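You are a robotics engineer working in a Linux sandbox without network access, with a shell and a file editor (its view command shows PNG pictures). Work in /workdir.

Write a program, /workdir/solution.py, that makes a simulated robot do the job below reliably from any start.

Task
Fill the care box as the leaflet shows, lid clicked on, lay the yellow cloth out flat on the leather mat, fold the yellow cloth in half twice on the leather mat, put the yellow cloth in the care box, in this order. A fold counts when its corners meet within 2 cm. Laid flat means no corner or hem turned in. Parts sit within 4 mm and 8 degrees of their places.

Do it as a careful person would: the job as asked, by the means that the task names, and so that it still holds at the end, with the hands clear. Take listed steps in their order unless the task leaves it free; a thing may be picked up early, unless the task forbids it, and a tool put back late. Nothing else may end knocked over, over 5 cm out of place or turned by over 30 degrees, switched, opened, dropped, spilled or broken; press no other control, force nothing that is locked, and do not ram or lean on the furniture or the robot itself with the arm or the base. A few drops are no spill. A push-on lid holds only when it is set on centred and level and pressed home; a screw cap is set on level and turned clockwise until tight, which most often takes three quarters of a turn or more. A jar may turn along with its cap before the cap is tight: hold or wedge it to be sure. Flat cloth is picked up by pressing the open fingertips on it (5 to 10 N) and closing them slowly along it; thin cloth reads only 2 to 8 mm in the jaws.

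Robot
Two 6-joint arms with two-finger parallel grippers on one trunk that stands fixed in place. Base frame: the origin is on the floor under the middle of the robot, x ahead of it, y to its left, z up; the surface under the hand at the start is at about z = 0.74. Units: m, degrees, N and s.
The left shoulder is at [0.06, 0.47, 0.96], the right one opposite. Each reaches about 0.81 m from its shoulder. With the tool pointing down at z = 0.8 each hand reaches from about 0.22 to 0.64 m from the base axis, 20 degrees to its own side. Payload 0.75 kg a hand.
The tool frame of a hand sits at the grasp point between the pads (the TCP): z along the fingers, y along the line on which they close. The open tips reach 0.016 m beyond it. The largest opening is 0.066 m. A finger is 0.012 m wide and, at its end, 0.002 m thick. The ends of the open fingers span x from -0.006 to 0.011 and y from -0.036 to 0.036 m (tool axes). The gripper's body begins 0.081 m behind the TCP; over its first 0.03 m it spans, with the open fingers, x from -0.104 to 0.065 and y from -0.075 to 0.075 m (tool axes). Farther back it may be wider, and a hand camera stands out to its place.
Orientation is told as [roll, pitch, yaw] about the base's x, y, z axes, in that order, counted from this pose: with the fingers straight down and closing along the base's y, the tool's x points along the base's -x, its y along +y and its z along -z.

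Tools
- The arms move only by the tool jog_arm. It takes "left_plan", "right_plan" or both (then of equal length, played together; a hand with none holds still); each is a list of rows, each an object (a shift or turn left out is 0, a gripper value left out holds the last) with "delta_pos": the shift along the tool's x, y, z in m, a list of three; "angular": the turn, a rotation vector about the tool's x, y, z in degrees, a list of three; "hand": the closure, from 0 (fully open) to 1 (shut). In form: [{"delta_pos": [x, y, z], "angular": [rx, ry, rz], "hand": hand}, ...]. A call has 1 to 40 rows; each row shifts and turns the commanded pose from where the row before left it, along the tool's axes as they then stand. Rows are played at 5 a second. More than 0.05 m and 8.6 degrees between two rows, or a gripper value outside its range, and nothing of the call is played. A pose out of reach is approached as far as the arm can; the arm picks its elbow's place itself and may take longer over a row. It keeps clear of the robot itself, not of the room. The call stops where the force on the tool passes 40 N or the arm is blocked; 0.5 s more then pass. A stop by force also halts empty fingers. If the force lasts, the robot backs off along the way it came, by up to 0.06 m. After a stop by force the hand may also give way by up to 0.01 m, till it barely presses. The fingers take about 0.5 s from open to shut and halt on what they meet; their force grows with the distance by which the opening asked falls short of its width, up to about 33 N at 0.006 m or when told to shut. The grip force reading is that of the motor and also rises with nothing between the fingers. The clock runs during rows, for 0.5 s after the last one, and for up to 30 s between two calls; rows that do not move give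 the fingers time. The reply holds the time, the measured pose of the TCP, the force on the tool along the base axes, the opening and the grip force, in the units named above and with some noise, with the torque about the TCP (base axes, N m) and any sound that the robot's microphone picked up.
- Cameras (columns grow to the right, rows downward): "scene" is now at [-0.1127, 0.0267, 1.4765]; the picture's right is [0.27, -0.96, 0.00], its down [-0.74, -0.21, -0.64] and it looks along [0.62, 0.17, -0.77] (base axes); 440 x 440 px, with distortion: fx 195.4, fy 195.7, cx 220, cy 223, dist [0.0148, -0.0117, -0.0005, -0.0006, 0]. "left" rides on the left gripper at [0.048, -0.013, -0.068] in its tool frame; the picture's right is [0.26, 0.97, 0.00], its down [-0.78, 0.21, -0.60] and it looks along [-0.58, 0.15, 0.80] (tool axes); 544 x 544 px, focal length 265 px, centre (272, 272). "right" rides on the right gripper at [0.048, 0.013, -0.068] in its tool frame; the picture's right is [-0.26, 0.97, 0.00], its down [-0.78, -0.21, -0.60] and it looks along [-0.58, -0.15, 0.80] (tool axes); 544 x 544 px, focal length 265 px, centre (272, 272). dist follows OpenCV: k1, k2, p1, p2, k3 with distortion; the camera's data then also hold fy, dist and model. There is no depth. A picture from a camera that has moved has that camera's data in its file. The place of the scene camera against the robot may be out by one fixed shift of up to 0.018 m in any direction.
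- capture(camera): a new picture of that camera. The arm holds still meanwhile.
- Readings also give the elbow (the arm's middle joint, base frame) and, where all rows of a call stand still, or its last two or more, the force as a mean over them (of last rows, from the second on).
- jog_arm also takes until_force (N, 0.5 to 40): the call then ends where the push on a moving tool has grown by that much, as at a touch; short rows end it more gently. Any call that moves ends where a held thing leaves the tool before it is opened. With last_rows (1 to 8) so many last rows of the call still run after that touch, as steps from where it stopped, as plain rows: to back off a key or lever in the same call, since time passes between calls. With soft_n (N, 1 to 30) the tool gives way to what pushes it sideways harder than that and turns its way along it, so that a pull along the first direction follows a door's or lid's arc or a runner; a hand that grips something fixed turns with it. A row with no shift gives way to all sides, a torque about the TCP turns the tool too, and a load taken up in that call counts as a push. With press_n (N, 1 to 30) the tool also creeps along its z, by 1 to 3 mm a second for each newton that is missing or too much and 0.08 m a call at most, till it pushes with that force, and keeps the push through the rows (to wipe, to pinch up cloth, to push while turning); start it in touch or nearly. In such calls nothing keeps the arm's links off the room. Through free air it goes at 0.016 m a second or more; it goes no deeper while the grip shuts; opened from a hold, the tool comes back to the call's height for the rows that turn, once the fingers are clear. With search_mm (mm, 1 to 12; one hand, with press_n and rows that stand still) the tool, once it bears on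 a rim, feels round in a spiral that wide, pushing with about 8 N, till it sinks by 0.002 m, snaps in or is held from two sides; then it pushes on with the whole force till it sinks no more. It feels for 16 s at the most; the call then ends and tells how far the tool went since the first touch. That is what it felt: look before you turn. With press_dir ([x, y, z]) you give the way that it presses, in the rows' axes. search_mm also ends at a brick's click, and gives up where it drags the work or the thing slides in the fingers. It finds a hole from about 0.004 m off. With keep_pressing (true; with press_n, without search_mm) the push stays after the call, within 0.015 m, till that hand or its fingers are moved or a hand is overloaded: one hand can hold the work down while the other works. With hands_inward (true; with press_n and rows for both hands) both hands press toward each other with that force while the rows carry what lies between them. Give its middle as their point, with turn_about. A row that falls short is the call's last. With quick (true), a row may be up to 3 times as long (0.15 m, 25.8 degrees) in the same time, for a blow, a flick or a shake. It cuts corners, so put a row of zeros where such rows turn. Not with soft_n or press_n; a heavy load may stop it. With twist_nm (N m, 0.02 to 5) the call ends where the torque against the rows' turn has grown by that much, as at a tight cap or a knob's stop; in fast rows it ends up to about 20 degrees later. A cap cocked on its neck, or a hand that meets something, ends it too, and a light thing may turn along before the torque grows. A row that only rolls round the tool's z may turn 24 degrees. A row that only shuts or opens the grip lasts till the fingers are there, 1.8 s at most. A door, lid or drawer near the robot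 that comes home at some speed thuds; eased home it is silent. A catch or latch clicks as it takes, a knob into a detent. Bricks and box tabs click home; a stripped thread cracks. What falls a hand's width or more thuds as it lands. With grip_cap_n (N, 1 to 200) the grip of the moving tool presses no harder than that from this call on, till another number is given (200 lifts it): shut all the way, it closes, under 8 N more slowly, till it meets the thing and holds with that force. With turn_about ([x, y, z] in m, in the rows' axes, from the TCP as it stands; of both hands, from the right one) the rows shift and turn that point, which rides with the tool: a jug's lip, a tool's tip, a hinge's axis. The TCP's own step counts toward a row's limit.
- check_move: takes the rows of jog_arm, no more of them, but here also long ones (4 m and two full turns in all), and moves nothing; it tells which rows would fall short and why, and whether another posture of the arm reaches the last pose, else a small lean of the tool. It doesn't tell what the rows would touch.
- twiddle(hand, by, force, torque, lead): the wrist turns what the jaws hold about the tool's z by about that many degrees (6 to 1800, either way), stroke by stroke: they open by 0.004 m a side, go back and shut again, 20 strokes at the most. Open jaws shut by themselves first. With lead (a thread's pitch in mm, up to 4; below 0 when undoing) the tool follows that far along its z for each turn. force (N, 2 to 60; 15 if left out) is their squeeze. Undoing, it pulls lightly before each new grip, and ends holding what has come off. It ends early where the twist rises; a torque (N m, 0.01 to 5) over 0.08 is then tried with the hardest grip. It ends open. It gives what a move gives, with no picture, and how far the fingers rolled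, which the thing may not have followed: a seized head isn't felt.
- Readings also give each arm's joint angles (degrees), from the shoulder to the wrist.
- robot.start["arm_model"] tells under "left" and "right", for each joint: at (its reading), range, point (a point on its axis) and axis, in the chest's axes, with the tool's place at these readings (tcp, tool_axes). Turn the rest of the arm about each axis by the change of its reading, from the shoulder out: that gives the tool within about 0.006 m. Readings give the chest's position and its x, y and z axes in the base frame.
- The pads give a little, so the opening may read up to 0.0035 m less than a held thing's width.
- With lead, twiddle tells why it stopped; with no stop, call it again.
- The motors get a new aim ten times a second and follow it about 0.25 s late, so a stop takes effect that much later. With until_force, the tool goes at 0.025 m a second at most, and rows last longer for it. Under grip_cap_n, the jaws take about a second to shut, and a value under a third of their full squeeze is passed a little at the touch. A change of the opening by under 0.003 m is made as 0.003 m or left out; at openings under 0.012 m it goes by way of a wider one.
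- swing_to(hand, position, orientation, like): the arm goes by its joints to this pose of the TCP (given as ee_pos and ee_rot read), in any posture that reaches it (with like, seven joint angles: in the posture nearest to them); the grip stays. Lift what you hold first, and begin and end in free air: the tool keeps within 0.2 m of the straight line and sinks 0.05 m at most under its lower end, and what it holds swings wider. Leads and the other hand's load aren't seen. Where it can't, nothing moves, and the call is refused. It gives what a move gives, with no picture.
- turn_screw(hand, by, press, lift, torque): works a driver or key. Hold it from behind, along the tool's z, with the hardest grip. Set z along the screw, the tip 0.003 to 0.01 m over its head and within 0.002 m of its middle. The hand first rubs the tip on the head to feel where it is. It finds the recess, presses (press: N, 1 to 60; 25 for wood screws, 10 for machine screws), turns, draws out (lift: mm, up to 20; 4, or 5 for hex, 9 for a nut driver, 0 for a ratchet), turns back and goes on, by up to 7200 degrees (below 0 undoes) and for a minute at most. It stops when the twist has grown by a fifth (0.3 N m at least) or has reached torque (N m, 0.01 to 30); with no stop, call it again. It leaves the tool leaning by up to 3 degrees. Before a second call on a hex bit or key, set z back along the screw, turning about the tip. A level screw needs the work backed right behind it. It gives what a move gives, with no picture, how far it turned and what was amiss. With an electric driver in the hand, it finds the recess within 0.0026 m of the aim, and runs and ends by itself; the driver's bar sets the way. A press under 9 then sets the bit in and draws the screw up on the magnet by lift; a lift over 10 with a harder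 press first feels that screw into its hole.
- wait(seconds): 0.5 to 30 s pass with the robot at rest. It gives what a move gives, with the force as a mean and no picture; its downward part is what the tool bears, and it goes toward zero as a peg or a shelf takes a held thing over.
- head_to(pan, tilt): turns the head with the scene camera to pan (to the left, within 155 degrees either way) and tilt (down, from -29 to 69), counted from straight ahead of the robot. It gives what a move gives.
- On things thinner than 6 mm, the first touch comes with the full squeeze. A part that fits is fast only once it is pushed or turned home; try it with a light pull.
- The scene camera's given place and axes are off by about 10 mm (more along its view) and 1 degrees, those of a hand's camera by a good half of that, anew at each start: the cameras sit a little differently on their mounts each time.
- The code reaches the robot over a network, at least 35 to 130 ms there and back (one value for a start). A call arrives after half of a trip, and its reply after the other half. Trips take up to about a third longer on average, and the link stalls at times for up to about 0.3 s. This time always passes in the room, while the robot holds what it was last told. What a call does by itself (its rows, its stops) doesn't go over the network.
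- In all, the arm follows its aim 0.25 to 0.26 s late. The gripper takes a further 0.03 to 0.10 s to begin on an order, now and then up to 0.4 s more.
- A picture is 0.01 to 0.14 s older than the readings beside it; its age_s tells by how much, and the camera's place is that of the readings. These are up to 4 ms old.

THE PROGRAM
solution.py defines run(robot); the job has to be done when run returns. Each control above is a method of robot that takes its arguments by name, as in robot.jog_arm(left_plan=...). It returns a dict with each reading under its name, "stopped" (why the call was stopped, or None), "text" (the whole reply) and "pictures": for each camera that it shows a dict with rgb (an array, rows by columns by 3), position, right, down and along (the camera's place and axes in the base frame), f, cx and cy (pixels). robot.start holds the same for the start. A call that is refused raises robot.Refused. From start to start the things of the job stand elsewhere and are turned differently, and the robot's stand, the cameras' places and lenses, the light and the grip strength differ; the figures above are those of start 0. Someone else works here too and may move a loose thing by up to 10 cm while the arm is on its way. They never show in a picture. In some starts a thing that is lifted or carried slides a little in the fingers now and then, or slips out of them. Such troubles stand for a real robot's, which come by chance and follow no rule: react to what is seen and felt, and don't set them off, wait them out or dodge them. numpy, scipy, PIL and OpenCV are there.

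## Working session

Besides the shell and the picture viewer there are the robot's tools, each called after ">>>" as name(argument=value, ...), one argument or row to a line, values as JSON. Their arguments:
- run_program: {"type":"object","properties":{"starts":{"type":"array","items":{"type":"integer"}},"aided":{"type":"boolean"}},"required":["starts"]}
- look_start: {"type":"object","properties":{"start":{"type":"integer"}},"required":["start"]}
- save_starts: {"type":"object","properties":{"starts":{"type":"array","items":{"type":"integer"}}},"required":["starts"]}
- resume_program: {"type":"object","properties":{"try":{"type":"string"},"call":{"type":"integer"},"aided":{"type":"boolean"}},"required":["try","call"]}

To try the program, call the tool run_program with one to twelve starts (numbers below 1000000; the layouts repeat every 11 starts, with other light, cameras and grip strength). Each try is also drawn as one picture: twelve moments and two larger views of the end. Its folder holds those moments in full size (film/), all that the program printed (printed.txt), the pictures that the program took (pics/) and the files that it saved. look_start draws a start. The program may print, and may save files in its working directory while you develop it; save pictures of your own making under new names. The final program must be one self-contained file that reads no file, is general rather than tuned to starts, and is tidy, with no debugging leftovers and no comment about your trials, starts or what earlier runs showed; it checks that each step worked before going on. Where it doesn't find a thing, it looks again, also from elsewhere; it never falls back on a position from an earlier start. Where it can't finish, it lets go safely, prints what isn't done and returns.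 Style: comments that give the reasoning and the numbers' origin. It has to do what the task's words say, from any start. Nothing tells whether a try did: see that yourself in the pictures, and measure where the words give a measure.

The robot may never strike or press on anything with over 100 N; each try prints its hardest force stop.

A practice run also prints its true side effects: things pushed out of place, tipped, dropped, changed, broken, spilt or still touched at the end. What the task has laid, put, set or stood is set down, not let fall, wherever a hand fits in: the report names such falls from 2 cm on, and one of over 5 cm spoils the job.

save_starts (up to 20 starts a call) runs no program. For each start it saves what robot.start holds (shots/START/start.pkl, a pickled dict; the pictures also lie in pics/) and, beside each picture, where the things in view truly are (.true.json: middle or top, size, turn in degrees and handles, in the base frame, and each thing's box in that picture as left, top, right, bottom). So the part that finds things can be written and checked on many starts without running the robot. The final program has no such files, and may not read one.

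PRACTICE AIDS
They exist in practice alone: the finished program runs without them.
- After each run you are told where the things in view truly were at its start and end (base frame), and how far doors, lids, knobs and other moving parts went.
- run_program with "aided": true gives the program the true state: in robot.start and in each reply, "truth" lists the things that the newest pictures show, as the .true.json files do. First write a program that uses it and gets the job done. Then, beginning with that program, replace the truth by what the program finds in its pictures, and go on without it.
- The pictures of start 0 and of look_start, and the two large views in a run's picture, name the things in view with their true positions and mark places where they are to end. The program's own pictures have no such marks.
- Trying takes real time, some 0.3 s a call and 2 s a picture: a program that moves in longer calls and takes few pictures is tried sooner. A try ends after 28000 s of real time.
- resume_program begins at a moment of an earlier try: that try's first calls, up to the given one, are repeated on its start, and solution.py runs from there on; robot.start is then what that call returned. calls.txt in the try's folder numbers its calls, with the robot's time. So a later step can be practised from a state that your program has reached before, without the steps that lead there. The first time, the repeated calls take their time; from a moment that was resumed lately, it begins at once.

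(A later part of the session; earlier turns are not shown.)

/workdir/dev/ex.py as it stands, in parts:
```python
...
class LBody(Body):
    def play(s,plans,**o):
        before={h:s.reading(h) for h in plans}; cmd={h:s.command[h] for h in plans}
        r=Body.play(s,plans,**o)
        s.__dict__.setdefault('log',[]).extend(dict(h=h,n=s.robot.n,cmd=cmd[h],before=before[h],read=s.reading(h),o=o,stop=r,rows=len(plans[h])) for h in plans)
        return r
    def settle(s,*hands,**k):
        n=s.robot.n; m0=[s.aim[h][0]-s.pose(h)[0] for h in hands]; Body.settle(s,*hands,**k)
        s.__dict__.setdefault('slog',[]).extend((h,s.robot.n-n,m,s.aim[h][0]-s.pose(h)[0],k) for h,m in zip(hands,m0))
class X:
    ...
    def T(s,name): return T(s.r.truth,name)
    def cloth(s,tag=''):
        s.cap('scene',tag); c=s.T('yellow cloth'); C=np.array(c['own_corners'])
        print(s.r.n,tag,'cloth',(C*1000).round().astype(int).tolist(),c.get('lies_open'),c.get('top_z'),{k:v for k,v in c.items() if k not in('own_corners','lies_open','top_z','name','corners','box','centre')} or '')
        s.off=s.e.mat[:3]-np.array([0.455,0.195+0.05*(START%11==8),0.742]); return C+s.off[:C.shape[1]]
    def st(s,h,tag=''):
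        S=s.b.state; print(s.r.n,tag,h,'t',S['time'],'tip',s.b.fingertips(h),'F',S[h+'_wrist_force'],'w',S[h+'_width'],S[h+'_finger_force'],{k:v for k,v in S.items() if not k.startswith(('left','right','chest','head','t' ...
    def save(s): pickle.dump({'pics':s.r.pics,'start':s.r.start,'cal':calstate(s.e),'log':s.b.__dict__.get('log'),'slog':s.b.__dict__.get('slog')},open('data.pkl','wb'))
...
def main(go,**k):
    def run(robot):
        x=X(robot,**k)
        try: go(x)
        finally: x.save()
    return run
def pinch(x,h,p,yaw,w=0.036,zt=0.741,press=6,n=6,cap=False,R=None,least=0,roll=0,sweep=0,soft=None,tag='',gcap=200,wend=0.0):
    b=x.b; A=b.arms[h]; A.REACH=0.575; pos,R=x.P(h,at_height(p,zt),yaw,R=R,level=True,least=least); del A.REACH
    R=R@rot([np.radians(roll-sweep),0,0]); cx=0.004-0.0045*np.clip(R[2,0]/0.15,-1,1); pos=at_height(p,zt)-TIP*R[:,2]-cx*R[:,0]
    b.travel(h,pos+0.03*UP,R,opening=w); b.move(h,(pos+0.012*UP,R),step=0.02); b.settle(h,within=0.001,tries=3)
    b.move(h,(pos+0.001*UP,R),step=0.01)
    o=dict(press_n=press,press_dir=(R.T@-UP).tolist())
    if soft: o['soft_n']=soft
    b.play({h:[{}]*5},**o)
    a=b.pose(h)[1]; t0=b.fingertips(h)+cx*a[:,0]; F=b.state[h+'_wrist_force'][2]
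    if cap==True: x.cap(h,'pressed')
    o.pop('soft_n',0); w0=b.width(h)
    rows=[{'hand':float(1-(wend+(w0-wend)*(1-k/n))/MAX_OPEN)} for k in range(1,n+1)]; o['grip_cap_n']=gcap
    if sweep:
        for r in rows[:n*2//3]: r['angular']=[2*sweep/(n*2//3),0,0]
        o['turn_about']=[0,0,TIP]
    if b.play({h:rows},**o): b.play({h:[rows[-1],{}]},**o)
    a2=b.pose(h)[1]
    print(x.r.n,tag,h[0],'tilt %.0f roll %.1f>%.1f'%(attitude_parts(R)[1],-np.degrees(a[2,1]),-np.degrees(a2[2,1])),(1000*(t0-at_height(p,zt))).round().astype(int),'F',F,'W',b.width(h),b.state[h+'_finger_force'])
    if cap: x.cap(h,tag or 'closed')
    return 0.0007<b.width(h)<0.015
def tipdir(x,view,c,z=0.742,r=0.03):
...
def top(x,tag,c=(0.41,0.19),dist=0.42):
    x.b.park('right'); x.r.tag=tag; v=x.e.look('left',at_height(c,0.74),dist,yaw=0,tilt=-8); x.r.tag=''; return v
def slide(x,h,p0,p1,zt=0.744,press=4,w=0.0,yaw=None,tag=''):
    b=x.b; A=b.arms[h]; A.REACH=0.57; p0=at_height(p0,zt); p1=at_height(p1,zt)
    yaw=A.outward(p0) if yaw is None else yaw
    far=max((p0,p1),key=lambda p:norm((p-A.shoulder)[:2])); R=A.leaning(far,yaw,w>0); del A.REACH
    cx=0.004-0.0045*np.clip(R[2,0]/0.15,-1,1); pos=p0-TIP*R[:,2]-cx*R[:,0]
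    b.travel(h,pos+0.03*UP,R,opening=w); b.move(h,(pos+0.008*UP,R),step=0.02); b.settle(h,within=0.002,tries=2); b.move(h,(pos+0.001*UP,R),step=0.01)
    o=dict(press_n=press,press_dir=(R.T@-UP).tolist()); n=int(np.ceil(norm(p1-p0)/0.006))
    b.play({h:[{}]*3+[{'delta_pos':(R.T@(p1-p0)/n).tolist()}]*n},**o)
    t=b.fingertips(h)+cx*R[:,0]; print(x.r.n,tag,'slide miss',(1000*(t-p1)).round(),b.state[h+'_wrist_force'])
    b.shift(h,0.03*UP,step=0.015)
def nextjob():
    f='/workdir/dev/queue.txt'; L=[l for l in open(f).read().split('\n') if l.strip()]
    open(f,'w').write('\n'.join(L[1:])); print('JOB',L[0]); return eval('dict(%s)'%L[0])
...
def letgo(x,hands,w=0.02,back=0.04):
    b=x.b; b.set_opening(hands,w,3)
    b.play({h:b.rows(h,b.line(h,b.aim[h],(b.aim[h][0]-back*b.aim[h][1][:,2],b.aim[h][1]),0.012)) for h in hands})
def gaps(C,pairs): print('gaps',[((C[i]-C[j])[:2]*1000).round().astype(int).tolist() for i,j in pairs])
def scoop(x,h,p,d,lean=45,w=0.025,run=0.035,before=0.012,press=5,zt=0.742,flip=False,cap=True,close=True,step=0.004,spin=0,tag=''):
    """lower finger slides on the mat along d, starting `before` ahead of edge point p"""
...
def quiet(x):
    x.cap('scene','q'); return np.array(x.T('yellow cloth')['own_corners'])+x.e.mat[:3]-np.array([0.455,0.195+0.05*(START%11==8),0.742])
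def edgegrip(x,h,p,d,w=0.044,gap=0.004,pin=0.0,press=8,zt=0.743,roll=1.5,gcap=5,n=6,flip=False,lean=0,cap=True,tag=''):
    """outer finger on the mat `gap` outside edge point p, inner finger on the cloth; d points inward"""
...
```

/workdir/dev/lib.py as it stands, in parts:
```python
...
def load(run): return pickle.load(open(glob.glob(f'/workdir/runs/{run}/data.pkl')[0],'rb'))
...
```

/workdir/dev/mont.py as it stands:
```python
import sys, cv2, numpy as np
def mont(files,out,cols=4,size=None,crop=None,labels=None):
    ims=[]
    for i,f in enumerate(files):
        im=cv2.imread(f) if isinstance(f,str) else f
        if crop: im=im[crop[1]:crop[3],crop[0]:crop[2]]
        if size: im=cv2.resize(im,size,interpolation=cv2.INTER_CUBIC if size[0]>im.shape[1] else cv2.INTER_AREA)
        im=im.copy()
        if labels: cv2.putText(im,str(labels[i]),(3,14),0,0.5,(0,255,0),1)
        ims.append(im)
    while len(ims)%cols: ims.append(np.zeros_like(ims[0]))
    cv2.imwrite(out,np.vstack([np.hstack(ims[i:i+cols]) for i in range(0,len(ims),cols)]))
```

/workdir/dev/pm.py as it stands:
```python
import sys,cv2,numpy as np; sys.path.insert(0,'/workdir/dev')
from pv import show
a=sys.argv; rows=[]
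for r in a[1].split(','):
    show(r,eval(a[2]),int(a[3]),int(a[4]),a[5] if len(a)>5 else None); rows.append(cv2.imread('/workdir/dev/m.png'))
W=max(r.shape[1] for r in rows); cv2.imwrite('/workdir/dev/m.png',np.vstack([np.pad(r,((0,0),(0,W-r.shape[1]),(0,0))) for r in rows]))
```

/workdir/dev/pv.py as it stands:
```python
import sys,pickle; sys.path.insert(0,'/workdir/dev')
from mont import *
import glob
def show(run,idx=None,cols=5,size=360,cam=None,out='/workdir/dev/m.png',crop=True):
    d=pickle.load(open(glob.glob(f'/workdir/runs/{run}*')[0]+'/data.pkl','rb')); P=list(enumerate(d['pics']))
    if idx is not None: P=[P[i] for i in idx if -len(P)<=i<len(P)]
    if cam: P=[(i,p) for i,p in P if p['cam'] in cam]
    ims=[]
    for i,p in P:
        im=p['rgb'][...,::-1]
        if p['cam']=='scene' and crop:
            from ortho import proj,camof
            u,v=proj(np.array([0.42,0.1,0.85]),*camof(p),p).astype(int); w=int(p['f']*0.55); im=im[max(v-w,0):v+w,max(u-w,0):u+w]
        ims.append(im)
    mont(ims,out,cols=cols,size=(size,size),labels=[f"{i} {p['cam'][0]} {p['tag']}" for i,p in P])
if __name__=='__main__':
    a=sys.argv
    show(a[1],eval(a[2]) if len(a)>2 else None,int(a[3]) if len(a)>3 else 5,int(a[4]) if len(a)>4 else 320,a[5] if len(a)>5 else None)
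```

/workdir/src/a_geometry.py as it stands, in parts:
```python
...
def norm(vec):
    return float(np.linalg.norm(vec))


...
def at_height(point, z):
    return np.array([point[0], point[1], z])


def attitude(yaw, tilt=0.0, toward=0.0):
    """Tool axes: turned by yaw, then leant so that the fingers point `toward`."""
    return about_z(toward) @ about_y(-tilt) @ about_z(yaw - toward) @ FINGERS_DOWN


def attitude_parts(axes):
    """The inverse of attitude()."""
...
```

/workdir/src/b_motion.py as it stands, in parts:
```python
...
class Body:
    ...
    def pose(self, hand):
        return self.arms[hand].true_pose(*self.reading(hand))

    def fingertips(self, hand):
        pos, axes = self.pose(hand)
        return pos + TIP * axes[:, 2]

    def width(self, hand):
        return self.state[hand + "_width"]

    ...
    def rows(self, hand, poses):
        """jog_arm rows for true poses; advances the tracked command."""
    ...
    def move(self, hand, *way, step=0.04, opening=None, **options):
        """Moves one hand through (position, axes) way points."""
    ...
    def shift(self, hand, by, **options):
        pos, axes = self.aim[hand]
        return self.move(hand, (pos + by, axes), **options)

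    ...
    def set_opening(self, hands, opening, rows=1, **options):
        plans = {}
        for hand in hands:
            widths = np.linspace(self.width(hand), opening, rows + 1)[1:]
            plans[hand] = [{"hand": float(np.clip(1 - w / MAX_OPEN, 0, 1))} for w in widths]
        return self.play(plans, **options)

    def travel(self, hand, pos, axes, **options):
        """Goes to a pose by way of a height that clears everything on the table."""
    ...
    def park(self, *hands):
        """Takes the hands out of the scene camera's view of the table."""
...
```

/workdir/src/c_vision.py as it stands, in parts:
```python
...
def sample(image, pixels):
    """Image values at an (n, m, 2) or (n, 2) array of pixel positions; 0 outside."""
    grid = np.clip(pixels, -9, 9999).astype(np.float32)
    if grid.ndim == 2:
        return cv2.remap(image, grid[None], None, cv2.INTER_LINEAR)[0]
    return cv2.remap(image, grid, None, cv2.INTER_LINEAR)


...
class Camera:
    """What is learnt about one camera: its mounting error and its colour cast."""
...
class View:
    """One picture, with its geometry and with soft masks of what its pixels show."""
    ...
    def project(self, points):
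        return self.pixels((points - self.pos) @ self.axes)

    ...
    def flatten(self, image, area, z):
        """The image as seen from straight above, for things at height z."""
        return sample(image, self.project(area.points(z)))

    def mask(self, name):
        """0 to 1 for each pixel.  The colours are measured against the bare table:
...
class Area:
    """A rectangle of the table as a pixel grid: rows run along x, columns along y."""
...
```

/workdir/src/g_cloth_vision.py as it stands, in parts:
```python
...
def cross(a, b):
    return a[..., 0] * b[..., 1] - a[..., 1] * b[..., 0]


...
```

>>> resume_program(
  try="044_start0",
  call=238,
  aided=true,
)

```text
start 0: the program ran to its end; ended at 365 s after 27 calls; force stops 0; side effects: none; picture: runs/046_start0/film.png
truly, at the start (base frame, m): care box middle [0.435, 0.39, 0.753], turned -28.0 degrees; polish tin middle [0.567, -0.036, 0.759], turned -91.0 degrees; polish brush middle [0.638, -0.175, 0.757], turned 77.0 degrees; polish tin lid middle [0.513, -0.116, 0.745], turned -83.0 degrees; yellow cloth middle [0.389, -0.132, 0.758], its own corners [[0.358, -0.022, 0.741], [0.364, -0.124, 0.741], [0.49, -0.228, 0.741], [0.319, -0.151, 0.741]], 24% lying open; leather mat top [0.455, 0.195, 0.742], turned -90.0 degrees; care box top [0.418, 0.357, 0.747], turned -28.0 degrees; long candle arm middle [0.31, -0.595, 0.769], turned -90.0 degrees; candlestick foot middle [0.49, -0.595, 0.819], turned -90.0 degrees; drip pan middle [0.41, -0.355, 0.745], turned -90.0 degrees; drip pan middle [0.315, -0.355, 0.745], turned -90.0 degrees
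truly, at the end (base frame, m): care box middle [0.452, 0.504, 0.751], turned -89.0 degrees; polish tin middle [0.567, -0.036, 0.759], turned -91.0 degrees; polish brush middle [0.638, -0.175, 0.757], turned 77.0 degrees; polish tin lid middle [0.513, -0.116, 0.745], turned -83.0 degrees; yellow cloth middle [0.414, 0.455, 0.756], its own corners [[0.472, 0.384, 0.752], [0.481, 0.587, 0.748], [0.479, 0.588, 0.749], [0.478, 0.355, 0.743]], 38% lying open; leather mat top [0.455, 0.195, 0.742], turned -90.0 degrees; care box top [0.415, 0.504, 0.745], turned -89.0 degrees; drip pan middle [0.315, -0.355, 0.745], turned -90.0 degrees; flat offcut middle [0.265, 0.752, 0.888], turned -173.0 degrees; drip pan middle [0.41, -0.355, 0.745], turned -90.0 degrees; long candle arm middle [0.31, -0.595, 0.769], turned -90.0 degrees; drip pan middle [0.315, -0.26, 0.745], turned -90.0 degrees; drip pan middle [0.41, -0.26, 0.745], turned -90.0 degrees; drip pan middle [0.5, -0.307, 0.745], turned -90.0 degrees; candlestick foot middle [0.49, -0.595, 0.819], turned -90.0 degrees; short candle arm middle [0.585, -0.32, 0.767], turned -90.0 degrees
JOB t='corner',H=0.22
9  l tilt 2 [ 2. -2. -0.] moved 3.0 W 0.0025 16.9
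11 pinched cloth [[497, 312, 743], [472, 300, 756], [465, 308, 758], [491, 307, 743]] 0.25 0.763 
13 way cloth [[505, 348, 743], [453, 286, 967], [445, 294, 969], [499, 345, 743]] 0.15 0.97 
15 way cloth [[453, 392, 753], [330, 437, 973], [323, 444, 974], [447, 385, 742]] 0.17 0.975 
17 way cloth [[457, 392, 758], [336, 443, 943], [328, 451, 945], [458, 369, 743]] 0.19 0.945 
19 way cloth [[472, 384, 753], [465, 573, 765], [458, 582, 767], [478, 355, 743]] 0.36 0.789 
27 in cloth [[472, 384, 752], [481, 587, 748], [479, 588, 749], [478, 355, 743]] 0.38 0.788 
gaps [[-6, 29], [2, -1], [-9, -203]]
```

```bash
cd /workdir; python3 dev/pm.py 045,046 'range(1,8)' 7 250
```

```text
Traceback (most recent call last):
  File "/workdir/dev/pm.py", line 5, in <module>
    show(r,eval(a[2]),int(a[3]),int(a[4]),a[5] if len(a)>5 else None); rows.append(cv2.imread('/workdir/dev/m.png'))
    ~~~~^^^^^^^^^^^^^^^^^^^^^^^^^^^^^^^^^^^^^^^^^^^^^^^^^^^^^^^^^^^^^
  File "/workdir/dev/pv.py", line 15, in show
    mont(ims,out,cols=cols,size=(size,size),labels=[f"{i} {p['cam'][0]} {p['tag']}" for i,p in P])
    ~~~~^^^^^^^^^^^^^^^^^^^^^^^^^^^^^^^^^^^^^^^^^^^^^^^^^^^^^^^^^^^^^^^^^^^^^^^^^^^^^^^^^^^^^^^^^^
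  File "/workdir/dev/mont.py", line 12, in mont
    cv2.imwrite(out,np.vstack([np.hstack(ims[i:i+cols]) for i in range(0,len(ims),cols)]))
                    ~~~~~~~~~^^^^^^^^^^^^^^^^^^^^^^^^^^^^^^^^^^^^^^^^^^^^^^^^^^^^^^^^^^^^
ValueError: need at least one array to concatenate
```

View /workdir/dev/m.png

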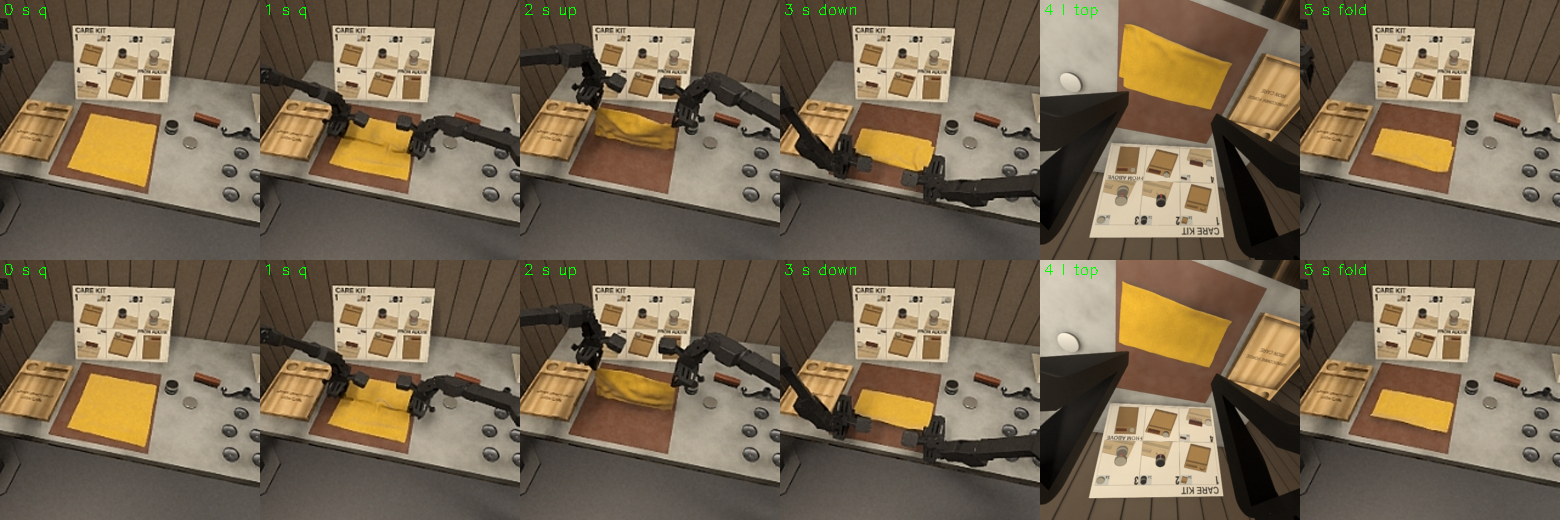

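```bash
cd /workdir; sed -i 's/return 0.0007<b.width(h)<0.015/return 0.0007<b.width(h)<0.025/' dev/ex.py; cat > solution.py <<'E'
import sys; sys.path.insert(0,'/workdir/dev')
from ex import *
def go(x):
    J=nextjob(); b,e=x.b,x.e; C=quiet(x); h='left'
    tray=np.array([0.415,0.504,0.745])+x.e.mat[:3]-[0.455,0.195,0.742]; K=C.mean(0); X_,Y_=np.eye(3)[:2]
    if J['t']=='edge':
        p=np.array([K[0]-0.068,C[:,1].max(),0]); d=-Y_; goal=tray+0.072*Y_; 
    else:
        v=top(x,'top',c=(0.42,0.22),dist=0.3); ys=np.arange(0.1,0.25,0.001); m=sample(v.mask('cloth'),v.project(np.stack([0*ys+K[0]-0.068,ys,0*ys+0.748],1)))
        p=np.array([K[0]-0.068,ys[np.argmax(m>0.5)],0]); d=Y_; goal=tray-0.072*Y_; print('spine',p)
    if J['t']=='scoop': scoop(x,h,p,d,lean=45,w=0.035,run=0.028,before=0.008,cap=False)
    elif not edgegrip(x,h,p,d,w=J.get('w',0.044),cap=False,zt=0.743,gcap=J.get('g',8)): return
    b.play({h:[{}]*3}); x.cloth('pinched'); R0=b.pose(h)[1]; t0=b.fingertips(h); print(b.width(h))
    if J['t']=='scoop': R0=attitude(attitude_parts(R0)[0])
    R1=rot(np.radians(J.get('lean',30))*np.cross(UP,-d))@R0; H=J['H']; g=goal+0.022*d
    P=lambda p,R:(p-TIP*R[:,2],R)
    if H<0.12: way=[P(t0+H*UP-0.02*d,R0),P(at_height(g,0.745+H)+0.04*d,R1),P(at_height(g,0.762),R1)]
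    else:
        L=0.125; way=[P(t0+H*UP+0.07*d,R0),P(at_height(g,0.745+H)+L*d,R0),P(at_height(g,0.745+L)+L*d*0.92,R0),P(at_height(g,0.762),R1)]
    for w in way: b.move(h,w,step=0.015); x.cloth('way')
    letgo(x,[h],0.03); b.set_opening([h],0.066); top(x,'top',c=tray,dist=0.3); b.park(); C=x.cloth('in'); gaps(C,[(0,3),(1,2),(0,1)])
run=main(go)
E
printf "t='spine',H=0.18\nt='scoop',H=0.18\n" > dev/queue.txt
```

```text
(no output)
```

>>> resume_program(
  try="044_start0",
  call=238,
  aided=true,
)

```text
start 0: the program ran to its end; ended at 367 s after 30 calls; force stops 0; side effects: none; picture: runs/047_start0/film.png
truly, at the start (base frame, m): care box middle [0.435, 0.39, 0.753], turned -28.0 degrees; polish tin middle [0.567, -0.036, 0.759], turned -91.0 degrees; polish brush middle [0.638, -0.175, 0.757], turned 77.0 degrees; polish tin lid middle [0.513, -0.116, 0.745], turned -83.0 degrees; yellow cloth middle [0.389, -0.132, 0.758], its own corners [[0.358, -0.022, 0.741], [0.364, -0.124, 0.741], [0.49, -0.228, 0.741], [0.319, -0.151, 0.741]], 24% lying open; leather mat top [0.455, 0.195, 0.742], turned -90.0 degrees; care box top [0.418, 0.357, 0.747], turned -28.0 degrees; long candle arm middle [0.31, -0.595, 0.769], turned -90.0 degrees; candlestick foot middle [0.49, -0.595, 0.819], turned -90.0 degrees; drip pan middle [0.41, -0.355, 0.745], turned -90.0 degrees; drip pan middle [0.315, -0.355, 0.745], turned -90.0 degrees
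truly, at the end (base frame, m): care box middle [0.452, 0.504, 0.751], turned -89.0 degrees; polish tin middle [0.567, -0.036, 0.759], turned -91.0 degrees; polish brush middle [0.638, -0.175, 0.757], turned 77.0 degrees; polish tin lid middle [0.513, -0.116, 0.745], turned -83.0 degrees; yellow cloth middle [0.4, 0.526, 0.761], its own corners [[0.415, 0.443, 0.746], [0.396, 0.501, 0.746], [0.451, 0.581, 0.746], [0.454, 0.56, 0.745]], 19% lying open; leather mat top [0.455, 0.195, 0.742], turned -90.0 degrees; care box top [0.415, 0.504, 0.745], turned -89.0 degrees; drip pan middle [0.315, -0.355, 0.745], turned -90.0 degrees; flat offcut middle [0.265, 0.752, 0.888], turned -173.0 degrees; drip pan middle [0.41, -0.355, 0.745], turned -90.0 degrees; long candle arm middle [0.31, -0.595, 0.769], turned -90.0 degrees; drip pan middle [0.315, -0.26, 0.745], turned -90.0 degrees; drip pan middle [0.41, -0.26, 0.745], turned -90.0 degrees; drip pan middle [0.5, -0.307, 0.745], turned -90.0 degrees; candlestick foot middle [0.49, -0.595, 0.819], turned -90.0 degrees; short candle arm middle [0.585, -0.32, 0.767], turned -90.0 degrees
JOB t='spine',H=0.18
spine [0.414 0.172 0.   ]
12  l tilt 2 [ 3. -2.  1.] moved 1.0 W 0.0127 6.8
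14 pinched cloth [[498, 300, 743], [481, 309, 749], [482, 299, 747], [490, 295, 743]] 0.24 0.763 
0.0125
16 way cloth [[467, 263, 743], [454, 282, 743], [479, 247, 793], [466, 216, 778]] 0.11 0.927 
18 way cloth [[412, 443, 746], [396, 501, 748], [463, 583, 791], [461, 576, 779]] 0.16 0.93 
20 way cloth [[414, 444, 746], [396, 501, 747], [449, 580, 746], [453, 558, 748]] 0.19 0.877 
22 way cloth [[415, 443, 746], [396, 501, 746], [451, 580, 748], [453, 560, 746]] 0.19 0.8 
30 in cloth [[415, 443, 746], [396, 501, 746], [451, 581, 746], [454, 560, 745]] 0.19 0.8 
gaps [[-39, -117], [-55, -80], [19, -58]]
```

>>> resume_program(
  try="044_start0",
  call=238,
  aided=true,
)

```text
start 0: the program ran to its end; ended at 369 s after 28 calls; force stops 0; side effects: none; picture: runs/048_start0/film.png
truly, at the start (base frame, m): care box middle [0.435, 0.39, 0.753], turned -28.0 degrees; polish tin middle [0.567, -0.036, 0.759], turned -91.0 degrees; polish brush middle [0.638, -0.175, 0.757], turned 77.0 degrees; polish tin lid middle [0.513, -0.116, 0.745], turned -83.0 degrees; yellow cloth middle [0.389, -0.132, 0.758], its own corners [[0.358, -0.022, 0.741], [0.364, -0.124, 0.741], [0.49, -0.228, 0.741], [0.319, -0.151, 0.741]], 24% lying open; leather mat top [0.455, 0.195, 0.742], turned -90.0 degrees; care box top [0.418, 0.357, 0.747], turned -28.0 degrees; long candle arm middle [0.31, -0.595, 0.769], turned -90.0 degrees; candlestick foot middle [0.49, -0.595, 0.819], turned -90.0 degrees; drip pan middle [0.41, -0.355, 0.745], turned -90.0 degrees; drip pan middle [0.315, -0.355, 0.745], turned -90.0 degrees
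truly, at the end (base frame, m): care box middle [0.452, 0.504, 0.751], turned -89.0 degrees; polish tin middle [0.567, -0.036, 0.759], turned -91.0 degrees; polish brush middle [0.638, -0.175, 0.757], turned 77.0 degrees; polish tin lid middle [0.513, -0.116, 0.745], turned -83.0 degrees; yellow cloth middle [0.411, 0.506, 0.752], its own corners [[0.488, 0.559, 0.746], [0.479, 0.57, 0.747], [0.474, 0.587, 0.749], [0.479, 0.554, 0.745]], 25% lying open; leather mat top [0.455, 0.195, 0.742], turned -90.0 degrees; care box top [0.415, 0.504, 0.745], turned -89.0 degrees; flat offcut middle [0.265, 0.752, 0.888], turned -173.0 degrees; drip pan middle [0.315, -0.355, 0.745], turned -90.0 degrees; drip pan middle [0.41, -0.355, 0.745], turned -90.0 degrees; long candle arm middle [0.31, -0.595, 0.769], turned -90.0 degrees; drip pan middle [0.315, -0.26, 0.745], turned -90.0 degrees; drip pan middle [0.41, -0.26, 0.745], turned -90.0 degrees; drip pan middle [0.5, -0.307, 0.745], turned -90.0 degrees; candlestick foot middle [0.49, -0.595, 0.819], turned -90.0 degrees; large forged hook middle [0.07, 0.73, 0.883], turned -172.0 degrees
JOB t='scoop',H=0.18
spine [0.414 0.172 0.   ]
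scoop  [-5.  1. -0.] [6.7, -14.2, 7.6]
W 0.01
12 pinched cloth [[495, 310, 743], [478, 318, 750], [478, 310, 749], [487, 305, 743]] 0.26 0.762 
0.01
14 way cloth [[487, 260, 783], [478, 278, 785], [481, 283, 794], [485, 253, 789]] 0.07 0.937 
16 way cloth [[478, 579, 777], [467, 595, 777], [471, 599, 787], [475, 573, 783]] 0.06 0.931 
18 way cloth [[486, 569, 746], [472, 585, 746], [474, 594, 746], [476, 564, 746]] 0.11 0.879 
20 way cloth [[488, 559, 746], [479, 570, 747], [475, 587, 748], [479, 554, 745]] 0.23 0.786 
28 in cloth [[488, 559, 746], [479, 570, 747], [474, 587, 749], [479, 554, 745]] 0.25 0.777 
gaps [[9, 5], [5, -17], [9, -11]]
```

```bash
cd /workdir; python3 dev/pm.py 047,048 '[1,3,4,6,7]' 5 300
```

```text
(no output)
```

View /workdir/dev/m.png

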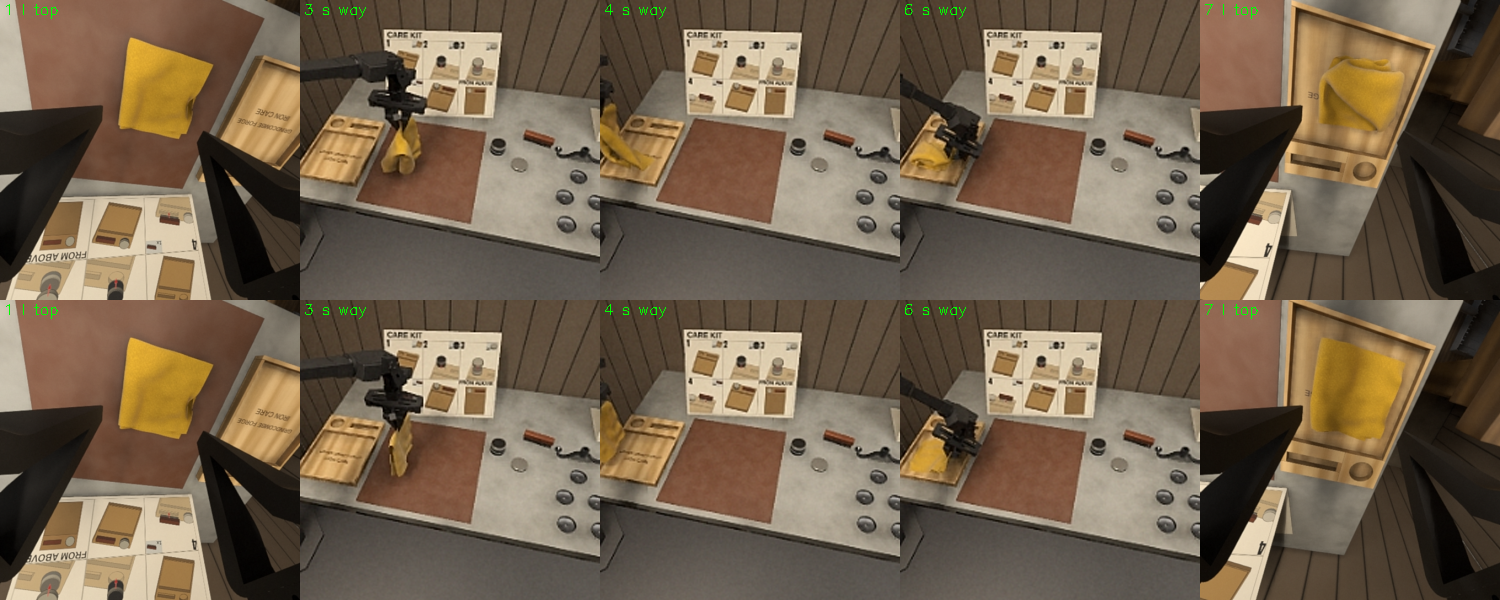

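```bash
cd /workdir; cat > solution.py <<'E'
import sys; sys.path.insert(0,'/workdir/dev')
from ex import *
def go(x):
    J=nextjob(); b,e=x.b,x.e; C=quiet(x); h='left'
    tray=np.array([0.415,0.504,0.745])+x.e.mat[:3]-[0.455,0.195,0.742]; K=C.mean(0); X_,Y_=np.eye(3)[:2]
    p=np.array([0.414,0.172,0]); d=Y_
    scoop(x,h,p,d,lean=45,w=0.035,run=0.028,before=0.008,cap=False)
    R0=b.pose(h)[1]; t0=b.fingertips(h); P=lambda p,R:(np.array(p)-TIP*R[:,2],R); xx=tray[0]; ty=tray[1]; A=attitude
    if J['t']=='A':
        way=[[P([xx,0.26,0.93],A(0,20,90)),P([xx,ty+0.08,0.93],A(0,20,90))],[P([xx,ty+0.08,0.88],A(0,45,90)),P([xx,ty+0.0,0.80],A(0,45,90))],[P([xx,ty-0.04,0.785],A(0,45,90)),P([xx,ty-0.062,0.762],A(0,45,90))]]
    else:
        way=[[P([xx,0.26,0.93],A(0,0,90)),P([xx,0.26,0.93],A(90,0,90)),P([xx,0.2,0.93],A(179,20,-90))],[P([xx,0.22,0.87],A(179,45,-90)),P([xx,0.33,0.79],A(179,45,-90))],[P([xx,ty+0.04,0.79],A(179,45,-90))],[P([xx,ty+0.062,0.762],A(179,40,-90))]]
    for w in way: b.move(h,*w,step=0.015); x.cloth('way')
    letgo(x,[h],0.025); b.set_opening([h],0.066); top(x,'top',c=tray,dist=0.3); b.park(); C=x.cloth('in'); gaps(C,[(0,3),(1,2),(0,1),(2,3)])
run=main(go)
E
printf "t='A'\nt='B'\n" > dev/queue.txt
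```

```text
(no output)
```

>>> resume_program(
  try="044_start0",
  call=238,
  aided=true,
)

```text
start 0: the program ran to its end; ended at 361 s after 21 calls; force stops 0; side effects: none; picture: runs/049_start0/film.png
truly, at the start (base frame, m): care box middle [0.435, 0.39, 0.753], turned -28.0 degrees; polish tin middle [0.567, -0.036, 0.759], turned -91.0 degrees; polish brush middle [0.638, -0.175, 0.757], turned 77.0 degrees; polish tin lid middle [0.513, -0.116, 0.745], turned -83.0 degrees; yellow cloth middle [0.389, -0.132, 0.758], its own corners [[0.358, -0.022, 0.741], [0.364, -0.124, 0.741], [0.49, -0.228, 0.741], [0.319, -0.151, 0.741]], 24% lying open; leather mat top [0.455, 0.195, 0.742], turned -90.0 degrees; care box top [0.418, 0.357, 0.747], turned -28.0 degrees; long candle arm middle [0.31, -0.595, 0.769], turned -90.0 degrees; candlestick foot middle [0.49, -0.595, 0.819], turned -90.0 degrees; drip pan middle [0.41, -0.355, 0.745], turned -90.0 degrees; drip pan middle [0.315, -0.355, 0.745], turned -90.0 degrees
truly, at the end (base frame, m): care box middle [0.453, 0.499, 0.751], turned -89.0 degrees; polish tin middle [0.567, -0.036, 0.759], turned -91.0 degrees; polish brush middle [0.638, -0.175, 0.757], turned 77.0 degrees; polish tin lid middle [0.513, -0.116, 0.745], turned -83.0 degrees; yellow cloth middle [0.412, 0.501, 0.752], its own corners [[0.482, 0.555, 0.75], [0.47, 0.576, 0.746], [0.473, 0.569, 0.746], [0.471, 0.53, 0.746]], 25% lying open; leather mat top [0.455, 0.195, 0.742], turned -90.0 degrees; care box top [0.416, 0.498, 0.745], turned -89.0 degrees; flat offcut middle [0.265, 0.752, 0.888], turned -173.0 degrees; drip pan middle [0.315, -0.355, 0.745], turned -90.0 degrees; drip pan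 middle [0.41, -0.355, 0.745], turned -90.0 degrees; long candle arm middle [0.31, -0.595, 0.769], turned -90.0 degrees; drip pan middle [0.315, -0.26, 0.745], turned -90.0 degrees; drip pan middle [0.41, -0.26, 0.745], turned -90.0 degrees; drip pan middle [0.5, -0.307, 0.745], turned -90.0 degrees; candlestick foot middle [0.49, -0.595, 0.819], turned -90.0 degrees; large forged hook middle [0.07, 0.73, 0.883], turned -172.0 degrees
JOB t='A'
scoop  [-4. -0.  0.] [7.6, -14.8, 8.7]
W 0.01
9 way cloth [[460, 575, 776], [463, 598, 778], [467, 604, 788], [458, 571, 779]] 0.08 0.93 
11 way cloth [[463, 597, 753], [450, 635, 747], [454, 634, 755], [442, 572, 745]] 0.22 0.801 
13 way cloth [[481, 559, 751], [470, 580, 746], [472, 573, 746], [470, 535, 746]] 0.25 0.768 
21 in cloth [[482, 555, 750], [470, 576, 746], [473, 569, 746], [471, 530, 746]] 0.25 0.767 
gaps [[11, 25], [-3, 7], [12, -21], [2, 39]]
```

>>> resume_program(
  try="044_start0",
  call=238,
  aided=true,
)

```text
start 0: the program ran to its end; ended at 381 s after 25 calls; force stops 2, the hardest at 40 N; side effects: none; picture: runs/050_start0/film.png
truly, at the start (base frame, m): care box middle [0.435, 0.39, 0.753], turned -28.0 degrees; polish tin middle [0.567, -0.036, 0.759], turned -91.0 degrees; polish brush middle [0.638, -0.175, 0.757], turned 77.0 degrees; polish tin lid middle [0.513, -0.116, 0.745], turned -83.0 degrees; yellow cloth middle [0.389, -0.132, 0.758], its own corners [[0.358, -0.022, 0.741], [0.364, -0.124, 0.741], [0.49, -0.228, 0.741], [0.319, -0.151, 0.741]], 24% lying open; leather mat top [0.455, 0.195, 0.742], turned -90.0 degrees; care box top [0.418, 0.357, 0.747], turned -28.0 degrees; long candle arm middle [0.31, -0.595, 0.769], turned -90.0 degrees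; candlestick foot middle [0.49, -0.595, 0.819], turned -90.0 degrees; drip pan middle [0.41, -0.355, 0.745], turned -90.0 degrees; drip pan middle [0.315, -0.355, 0.745], turned -90.0 degrees
truly, at the end (base frame, m): care box middle [0.452, 0.504, 0.751], turned -89.0 degrees; polish tin middle [0.567, -0.036, 0.759], turned -91.0 degrees; polish brush middle [0.638, -0.175, 0.757], turned 77.0 degrees; polish tin lid middle [0.513, -0.116, 0.745], turned -83.0 degrees; yellow cloth middle [0.42, 0.486, 0.76], its own corners [[0.469, 0.441, 0.746], [0.424, 0.417, 0.746], [0.396, 0.408, 0.746], [0.493, 0.482, 0.747]], 18% lying open; leather mat top [0.455, 0.195, 0.742], turned -90.0 degrees; care box top [0.415, 0.504, 0.745], turned -89.0 degrees; drip pan middle [0.315, -0.355, 0.745], turned -90.0 degrees; drip pan middle [0.41, -0.355, 0.745], turned -90.0 degrees; flat offcut middle [0.265, 0.752, 0.888], turned -173.0 degrees; long candle arm middle [0.31, -0.595, 0.769], turned -90.0 degrees; drip pan middle [0.315, -0.26, 0.745], turned -90.0 degrees; drip pan middle [0.41, -0.26, 0.745], turned -90.0 degrees; drip pan middle [0.5, -0.307, 0.745], turned -90.0 degrees; candlestick foot middle [0.49, -0.595, 0.819], turned -90.0 degrees; short candle arm middle [0.585, -0.32, 0.767], turned -90.0 degrees
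JOB t='B'
scoop  [-4. -0.  0.] [7.6, -14.8, 8.7]
W 0.01
10 way cloth [[360, 203, 782], [369, 187, 785], [357, 183, 798], [361, 205, 792]] 0.07 0.939 
13 way cloth [[421, 168, 772], [412, 178, 773], [433, 198, 786], [408, 137, 789]] 0.09 0.928 
15 way cloth [[471, 432, 746], [423, 411, 747], [392, 404, 746], [493, 471, 747]] 0.17 0.825 
17 way cloth [[470, 440, 746], [424, 417, 746], [396, 410, 746], [494, 480, 748]] 0.18 0.799 
STOP 19 stopped in row 4 (left hand): the force on the tool passed its limit at 40 N (the readings are from after the stop); the commanded pose is now the measured one
STOP 21 stopped in row 5 (left hand): the force on the tool passed its limit at 40 N (the readings are from after the stop); the commanded pose is now the measured one
25 in cloth [[469, 441, 746], [424, 417, 746], [396, 408, 746], [493, 482, 747]] 0.18 0.797 
gaps [[-24, -41], [28, 9], [45, 24], [-97, -74]]
```

```bash
cd /workdir; cat >> dev/ex.py <<'E'
def spin(x,h,c0,c1,yaw0,by,w=0.066,press=4,zt=0.75):
    b=x.b; R=attitude(yaw0); pos=at_height(c0,zt)+TIP*UP-0.004*R[:,0]
    b.travel(h,pos+0.03*UP,R,opening=w); b.move(h,(pos+0.008*UP,R),step=0.02); b.settle(h,within=0.002,tries=2); b.move(h,(pos,R),step=0.01)
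    n=int(np.ceil(max(abs(by)/6,norm(np.subtract(c1,c0)[:2])/0.006))); rows=[{}]*3; d=at_height(np.subtract(c1,c0),0)/n
    for k in range(n): rows.append({'delta_pos':(attitude(yaw0+by*k/n).T@d).tolist(),'angular':[0,0,-by/n]})
    b.play({h:rows},press_n=press); print('spin',b.fingertips(h),np.round(attitude_parts(b.pose(h)[1])),b.state[h+'_wrist_force'])
    b.shift(h,0.04*UP,step=0.015)
E
cat > solution.py <<'E'
import sys; sys.path.insert(0,'/workdir/dev')
from ex import *
def go(x):
    J=nextjob(); b,e=x.b,x.e; C=quiet(x); h='left'
    tray=np.array([0.415,0.504,0.745])+x.e.mat[:3]-[0.455,0.195,0.742]
    spin(x,h,[0.416,0.243,0],[0.416,0.19,0],-125,180,press=J['p'])
    v=top(x,'top',c=(0.42,0.2),dist=0.3); C=x.cloth('turned'); gaps(C,[(0,3),(1,2),(0,1),(2,3)])
    ys=np.arange(0.36,0.1,-0.001); m=sample(v.mask('cloth'),v.project(np.stack([0*ys+0.416,ys,0*ys+0.748],1)))
    p=np.array([0.416,ys[np.argmax(m>0.5)],0]); print(p)
    scoop(x,h,p,[0,-1,0],lean=45,w=0.035,run=0.028,before=0.008,cap=False)
    P=lambda p,R:(np.array(p)-TIP*R[:,2],R); xx=tray[0]; ty=tray[1]; A=attitude
    way=[[P([xx,p[1]+0.02,0.785],A(0,45,-90)),P([xx,ty-0.05,0.785],A(0,45,-90))],[P([xx,ty+0.02,0.78],A(0,45,-90)),P([xx,ty+0.062,0.762],A(0,40,-90))]]
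    for w in way: b.move(h,*w,step=0.015); x.cloth('way')
    letgo(x,[h],0.025); b.set_opening([h],0.066); top(x,'top',c=tray,dist=0.3); b.park(); C=x.cloth('in'); gaps(C,[(0,3),(1,2),(0,1),(2,3)])
run=main(go)
E
printf "p=3\n" > dev/queue.txt
```

```text
(no output)
```

>>> resume_program(
  try="044_start0",
  call=238,
  aided=true,
)

```text
start 0: the program ran to its end; ended at 373 s after 30 calls; force stops 3, the hardest at 45 N; side effects: none; picture: runs/051_start0/film.png
truly, at the start (base frame, m): care box middle [0.435, 0.39, 0.753], turned -28.0 degrees; polish tin middle [0.567, -0.036, 0.759], turned -91.0 degrees; polish brush middle [0.638, -0.175, 0.757], turned 77.0 degrees; polish tin lid middle [0.513, -0.116, 0.745], turned -83.0 degrees; yellow cloth middle [0.389, -0.132, 0.758], its own corners [[0.358, -0.022, 0.741], [0.364, -0.124, 0.741], [0.49, -0.228, 0.741], [0.319, -0.151, 0.741]], 24% lying open; leather mat top [0.455, 0.195, 0.742], turned -90.0 degrees; care box top [0.418, 0.357, 0.747], turned -28.0 degrees; long candle arm middle [0.31, -0.595, 0.769], turned -90.0 degrees; candlestick foot middle [0.49, -0.595, 0.819], turned -90.0 degrees; drip pan middle [0.41, -0.355, 0.745], turned -90.0 degrees; drip pan middle [0.315, -0.355, 0.745], turned -90.0 degrees
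truly, at the end (base frame, m): care box middle [0.454, 0.506, 0.751], turned -89.0 degrees; polish tin middle [0.567, -0.036, 0.759], turned -91.0 degrees; polish brush middle [0.638, -0.175, 0.757], turned 77.0 degrees; polish tin lid middle [0.513, -0.116, 0.745], turned -83.0 degrees; yellow cloth middle [0.404, 0.502, 0.748], its own corners [[0.33, 0.429, 0.746], [0.344, 0.427, 0.751], [0.341, 0.434, 0.751], [0.337, 0.43, 0.746]], 27% lying open; leather mat top [0.455, 0.195, 0.742], turned -90.0 degrees; care box top [0.417, 0.505, 0.745], turned -89.0 degrees; flat offcut middle [0.265, 0.752, 0.888], turned -173.0 degrees; drip pan middle [0.315, -0.355, 0.745], turned -90.0 degrees; drip pan middle [0.41, -0.355, 0.745], turned -90.0 degrees; long candle arm middle [0.31, -0.595, 0.769], turned -90.0 degrees; drip pan middle [0.315, -0.26, 0.745], turned -90.0 degrees; large forged hook middle [0.07, 0.73, 0.883], turned -172.0 degrees; drip pan middle [0.41, -0.26, 0.745], turned -90.0 degrees; drip pan middle [0.5, -0.307, 0.745], turned -90.0 degrees; large forged hook middle [0.12, 0.82, 0.883], turned -158.0 degrees
JOB p=3
spin [0.417 0.185 0.745] [54.  0. 63.] [-2.9, 2.9, 5.3]
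11 turned cloth [[331, 118, 743], [348, 106, 748], [348, 112, 748], [339, 121, 743]] 0.27 0.762 
gaps [[-8, -3], [0, -6], [-17, 12], [9, -9]]
[0.416 0.254 0.   ]
scoop  [  4. -12.   1.] [-12.1, 9.4, 16.5]
W 0.0045
20 way cloth [[325, 342, 743], [342, 335, 744], [340, 341, 746], [333, 345, 743]] 0.24 0.79 
22 way cloth [[327, 438, 746], [341, 434, 751], [339, 441, 751], [334, 438, 746]] 0.25 0.771 
STOP 24 stopped in row 4 (left hand): the force on the tool passed its limit at 45 N (the readings are from after the stop); the commanded pose is now the measured one
STOP 26 stopped in row 5 (left hand): the force on the tool passed its limit at 40 N (the readings are from after the stop); the commanded pose is now the measured one
STOP 29 stopped in row 4 (left hand): the force on the tool passed its limit at 40 N (the readings are from after the stop); the commanded pose is now the measured one
30 in cloth [[330, 429, 746], [344, 427, 751], [341, 434, 751], [337, 430, 746]] 0.27 0.762 
gaps [[-7, -1], [3, -7], [-14, 2], [4, 4]]
```

```bash
cd /workdir; python3 dev/pm.py 051 '[1,3,4,5]' 4 360
```

```text
(no output)
```

View /workdir/dev/m.png

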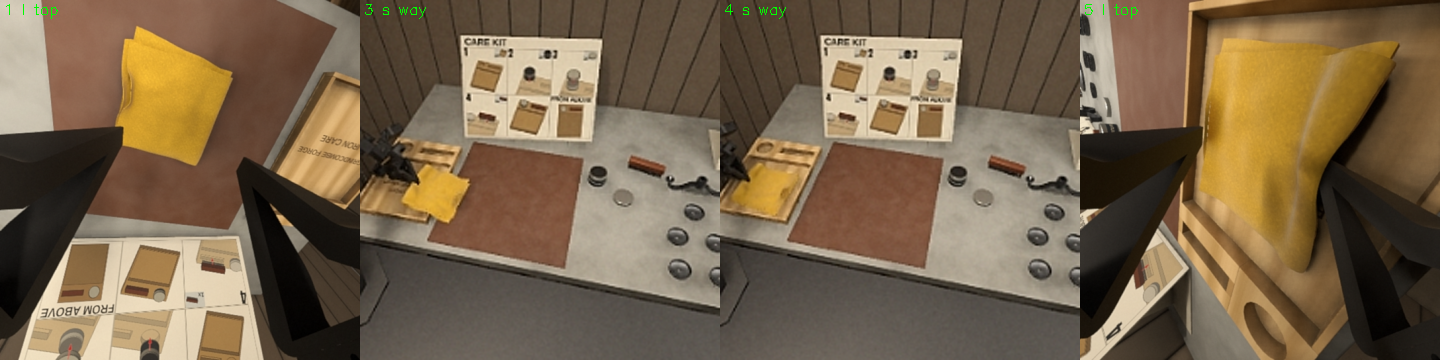

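```bash
cd /workdir/dev; cat > t_i.py <<'E'
from lib import *
import json
for s in range(11):
    t=json.load(open(glob.glob(f'/workdir/shots/{s}/pics/*scene.true.json')[0])); t=t if isinstance(t,list) else t.get('things',t)
    o=[]
    for n in('care box','polish tin','polish tin lid','polish brush'):
        k=[a for a in t if a['name']==n and 'centre' in a][0]; o.append('%s %s %4.0f'%(n[-4:],np.array(k['centre'][:2]),k.get('turn_deg',k.get('turn',0))))
    print(s,' | '.join(o))
print([a for a in t if 'polish' in a['name']])
E
python3 t_i.py; python3 - <<'E'
import cv2
im=cv2.imread('/workdir/runs/051_start0/pics/'+sorted(__import__('os').listdir('/workdir/runs/051_start0/pics'))[0]) 
print(im is None)
E
ls ../runs | grep -E "^(00|010)" | tr '\n' ' '
```

```text
0  box [0.435 0.39 ]    0 |  tin [ 0.567 -0.036]    0 |  lid [ 0.513 -0.116]    0 | rush [ 0.638 -0.175]    0
1  box [0.425 0.459]    0 |  tin [ 0.517 -0.023]    0 |  lid [ 0.557 -0.11 ]    0 | rush [ 0.651 -0.134]    0
2  box [0.457 0.382]    0 |  tin [ 0.476 -0.088]    0 |  lid [ 0.607 -0.167]    0 | rush [ 0.615 -0.075]    0
3  box [0.387 0.442]    0 |  tin [0.661 0.179]    0 |  lid [ 0.614 -0.151]    0 | rush [ 0.559 -0.066]    0
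4  box [0.489 0.428]    0 |  tin [ 0.465 -0.044]    0 |  lid [ 0.568 -0.142]    0 | rush [ 0.68  -0.155]    0
5  box [0.471 0.415]    0 |  tin [ 0.521 -0.056]    0 |  lid [ 0.522 -0.142]    0 | rush [ 0.608 -0.087]    0
6  box [0.489 0.421]    0 |  tin [ 0.576 -0.02 ]    0 |  lid [ 0.616 -0.114]    0 | rush [0.676 0.196]    0
7  box [0.454 0.416]    0 |  tin [ 0.493 -0.046]    0 |  lid [0.661 0.113]    0 | rush [ 0.628 -0.075]    0
8  box [0.537 0.444]    0 |  tin [ 0.483 -0.009]    0 |  lid [ 0.615 -0.061]    0 | rush [0.625 0.081]    0
9  box [0.414 0.419]    0 |  tin [ 0.59  -0.036]    0 |  lid [ 0.522 -0.143]    0 | rush [ 0.645 -0.203]    0
10  box [0.491 0.42 ]    0 |  tin [ 0.479 -0.052]    0 |  lid [ 0.688 -0.198]    0 | rush [ 0.599 -0.077]    0
[{'name': 'polish tin', 'centre': [0.479, -0.052, 0.759], 'size': [0.052, 0.052, 0.038], 'yaw': 141.0, 'tilt': 0, 'foot_top_z': [0.74, 0.778], 'box': [273, 248, 286, 262]}, {'name': 'polish brush', 'centre': [0.599, -0.077, 0.757], 'size': [0.106, 0.024, 0.035], 'yaw': -94.0, 'tilt': 0, 'foot_top_z': [0.74, 0.775], 'box': [276, 233, 298, 244]}, {'name': 'polish tin lid', 'centre': [0.688, -0.198, 0.745], 'size': [0.057, 0.057, 0.011], 'yaw': -65.0, 'tilt': 0, 'foot_top_z': [0.74, 0.751]}]
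True
002_start1 003_start0 004_start1 004_start12 004_start4 005_start12 006_start12 007_start12 008_start12 009_start12 010_start0 010_start10 010_start13 010_start5 010_start7 010_start8 
```

```bash
cd /workdir/dev; cat > t_i.py <<'E'
from lib import *
import json
ims=[]
for s in range(11):
    t=json.load(open(glob.glob(f'/workdir/shots/{s}/pics/*scene.true.json')[0])); t=t if isinstance(t,list) else t.get('things',t)
    k=T(t,'polish brush'); print(s,k['yaw'],T(t,'care box')['yaw'],end=' ; ')
    st=pickle.load(open(f'/workdir/shots/{s}/start.pkl','rb')); p=st['pictures']['scene']; v=View(p,Camera(p))
    A=Area((0.3,-0.42),(0.8,0.3),0.002)
    if s in(2,3,6,10): ims.append(np.clip(v.flatten(v.rgb,A,0.75),0,255)[::-1,::-1,::-1].astype(np.uint8).copy())
mont(ims,'/workdir/dev/m.png',4)
d=load('010_start10'); print(len(d['pics']),d.keys(),[(p['cam'][0]) for p in d['pics']])
E
python3 t_i.py
```

```text
0 77.0 -28.0 ; 1 77.0 81.0 ; 2 -3.0 84.0 ; 3 -2.0 -178.0 ; 4 -9.0 -101.0 ; 5 102.0 -11.0 ; 6 -101.0 -162.0 ; 7 -74.0 59.0 ; 8 124.0 -9.0 ; 9 -90.0 177.0 ; 10 -94.0 -123.0 ; 56 dict_keys(['pics', 'start']) ['s', 'l', 'l', 'l', 'l', 'l', 'l', 'l', 'l', 'l', 'l', 'l', 'l', 'l', 'l', 'l', 'l', 'l', 'l', 'l', 'l', 'l', 'l', 'l', 'l', 'l', 'l', 'l', 'l', 'l', 'l', 'r', 'r', 'r', 'r', 'r', 'r', 'r', 'r', 'r', 'r', 'r', 'r', 'r', 'r', 'r', 'r', 'r', 'r', 'r', 'r', 'r', 'r', 'r', 'r', 's']
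```

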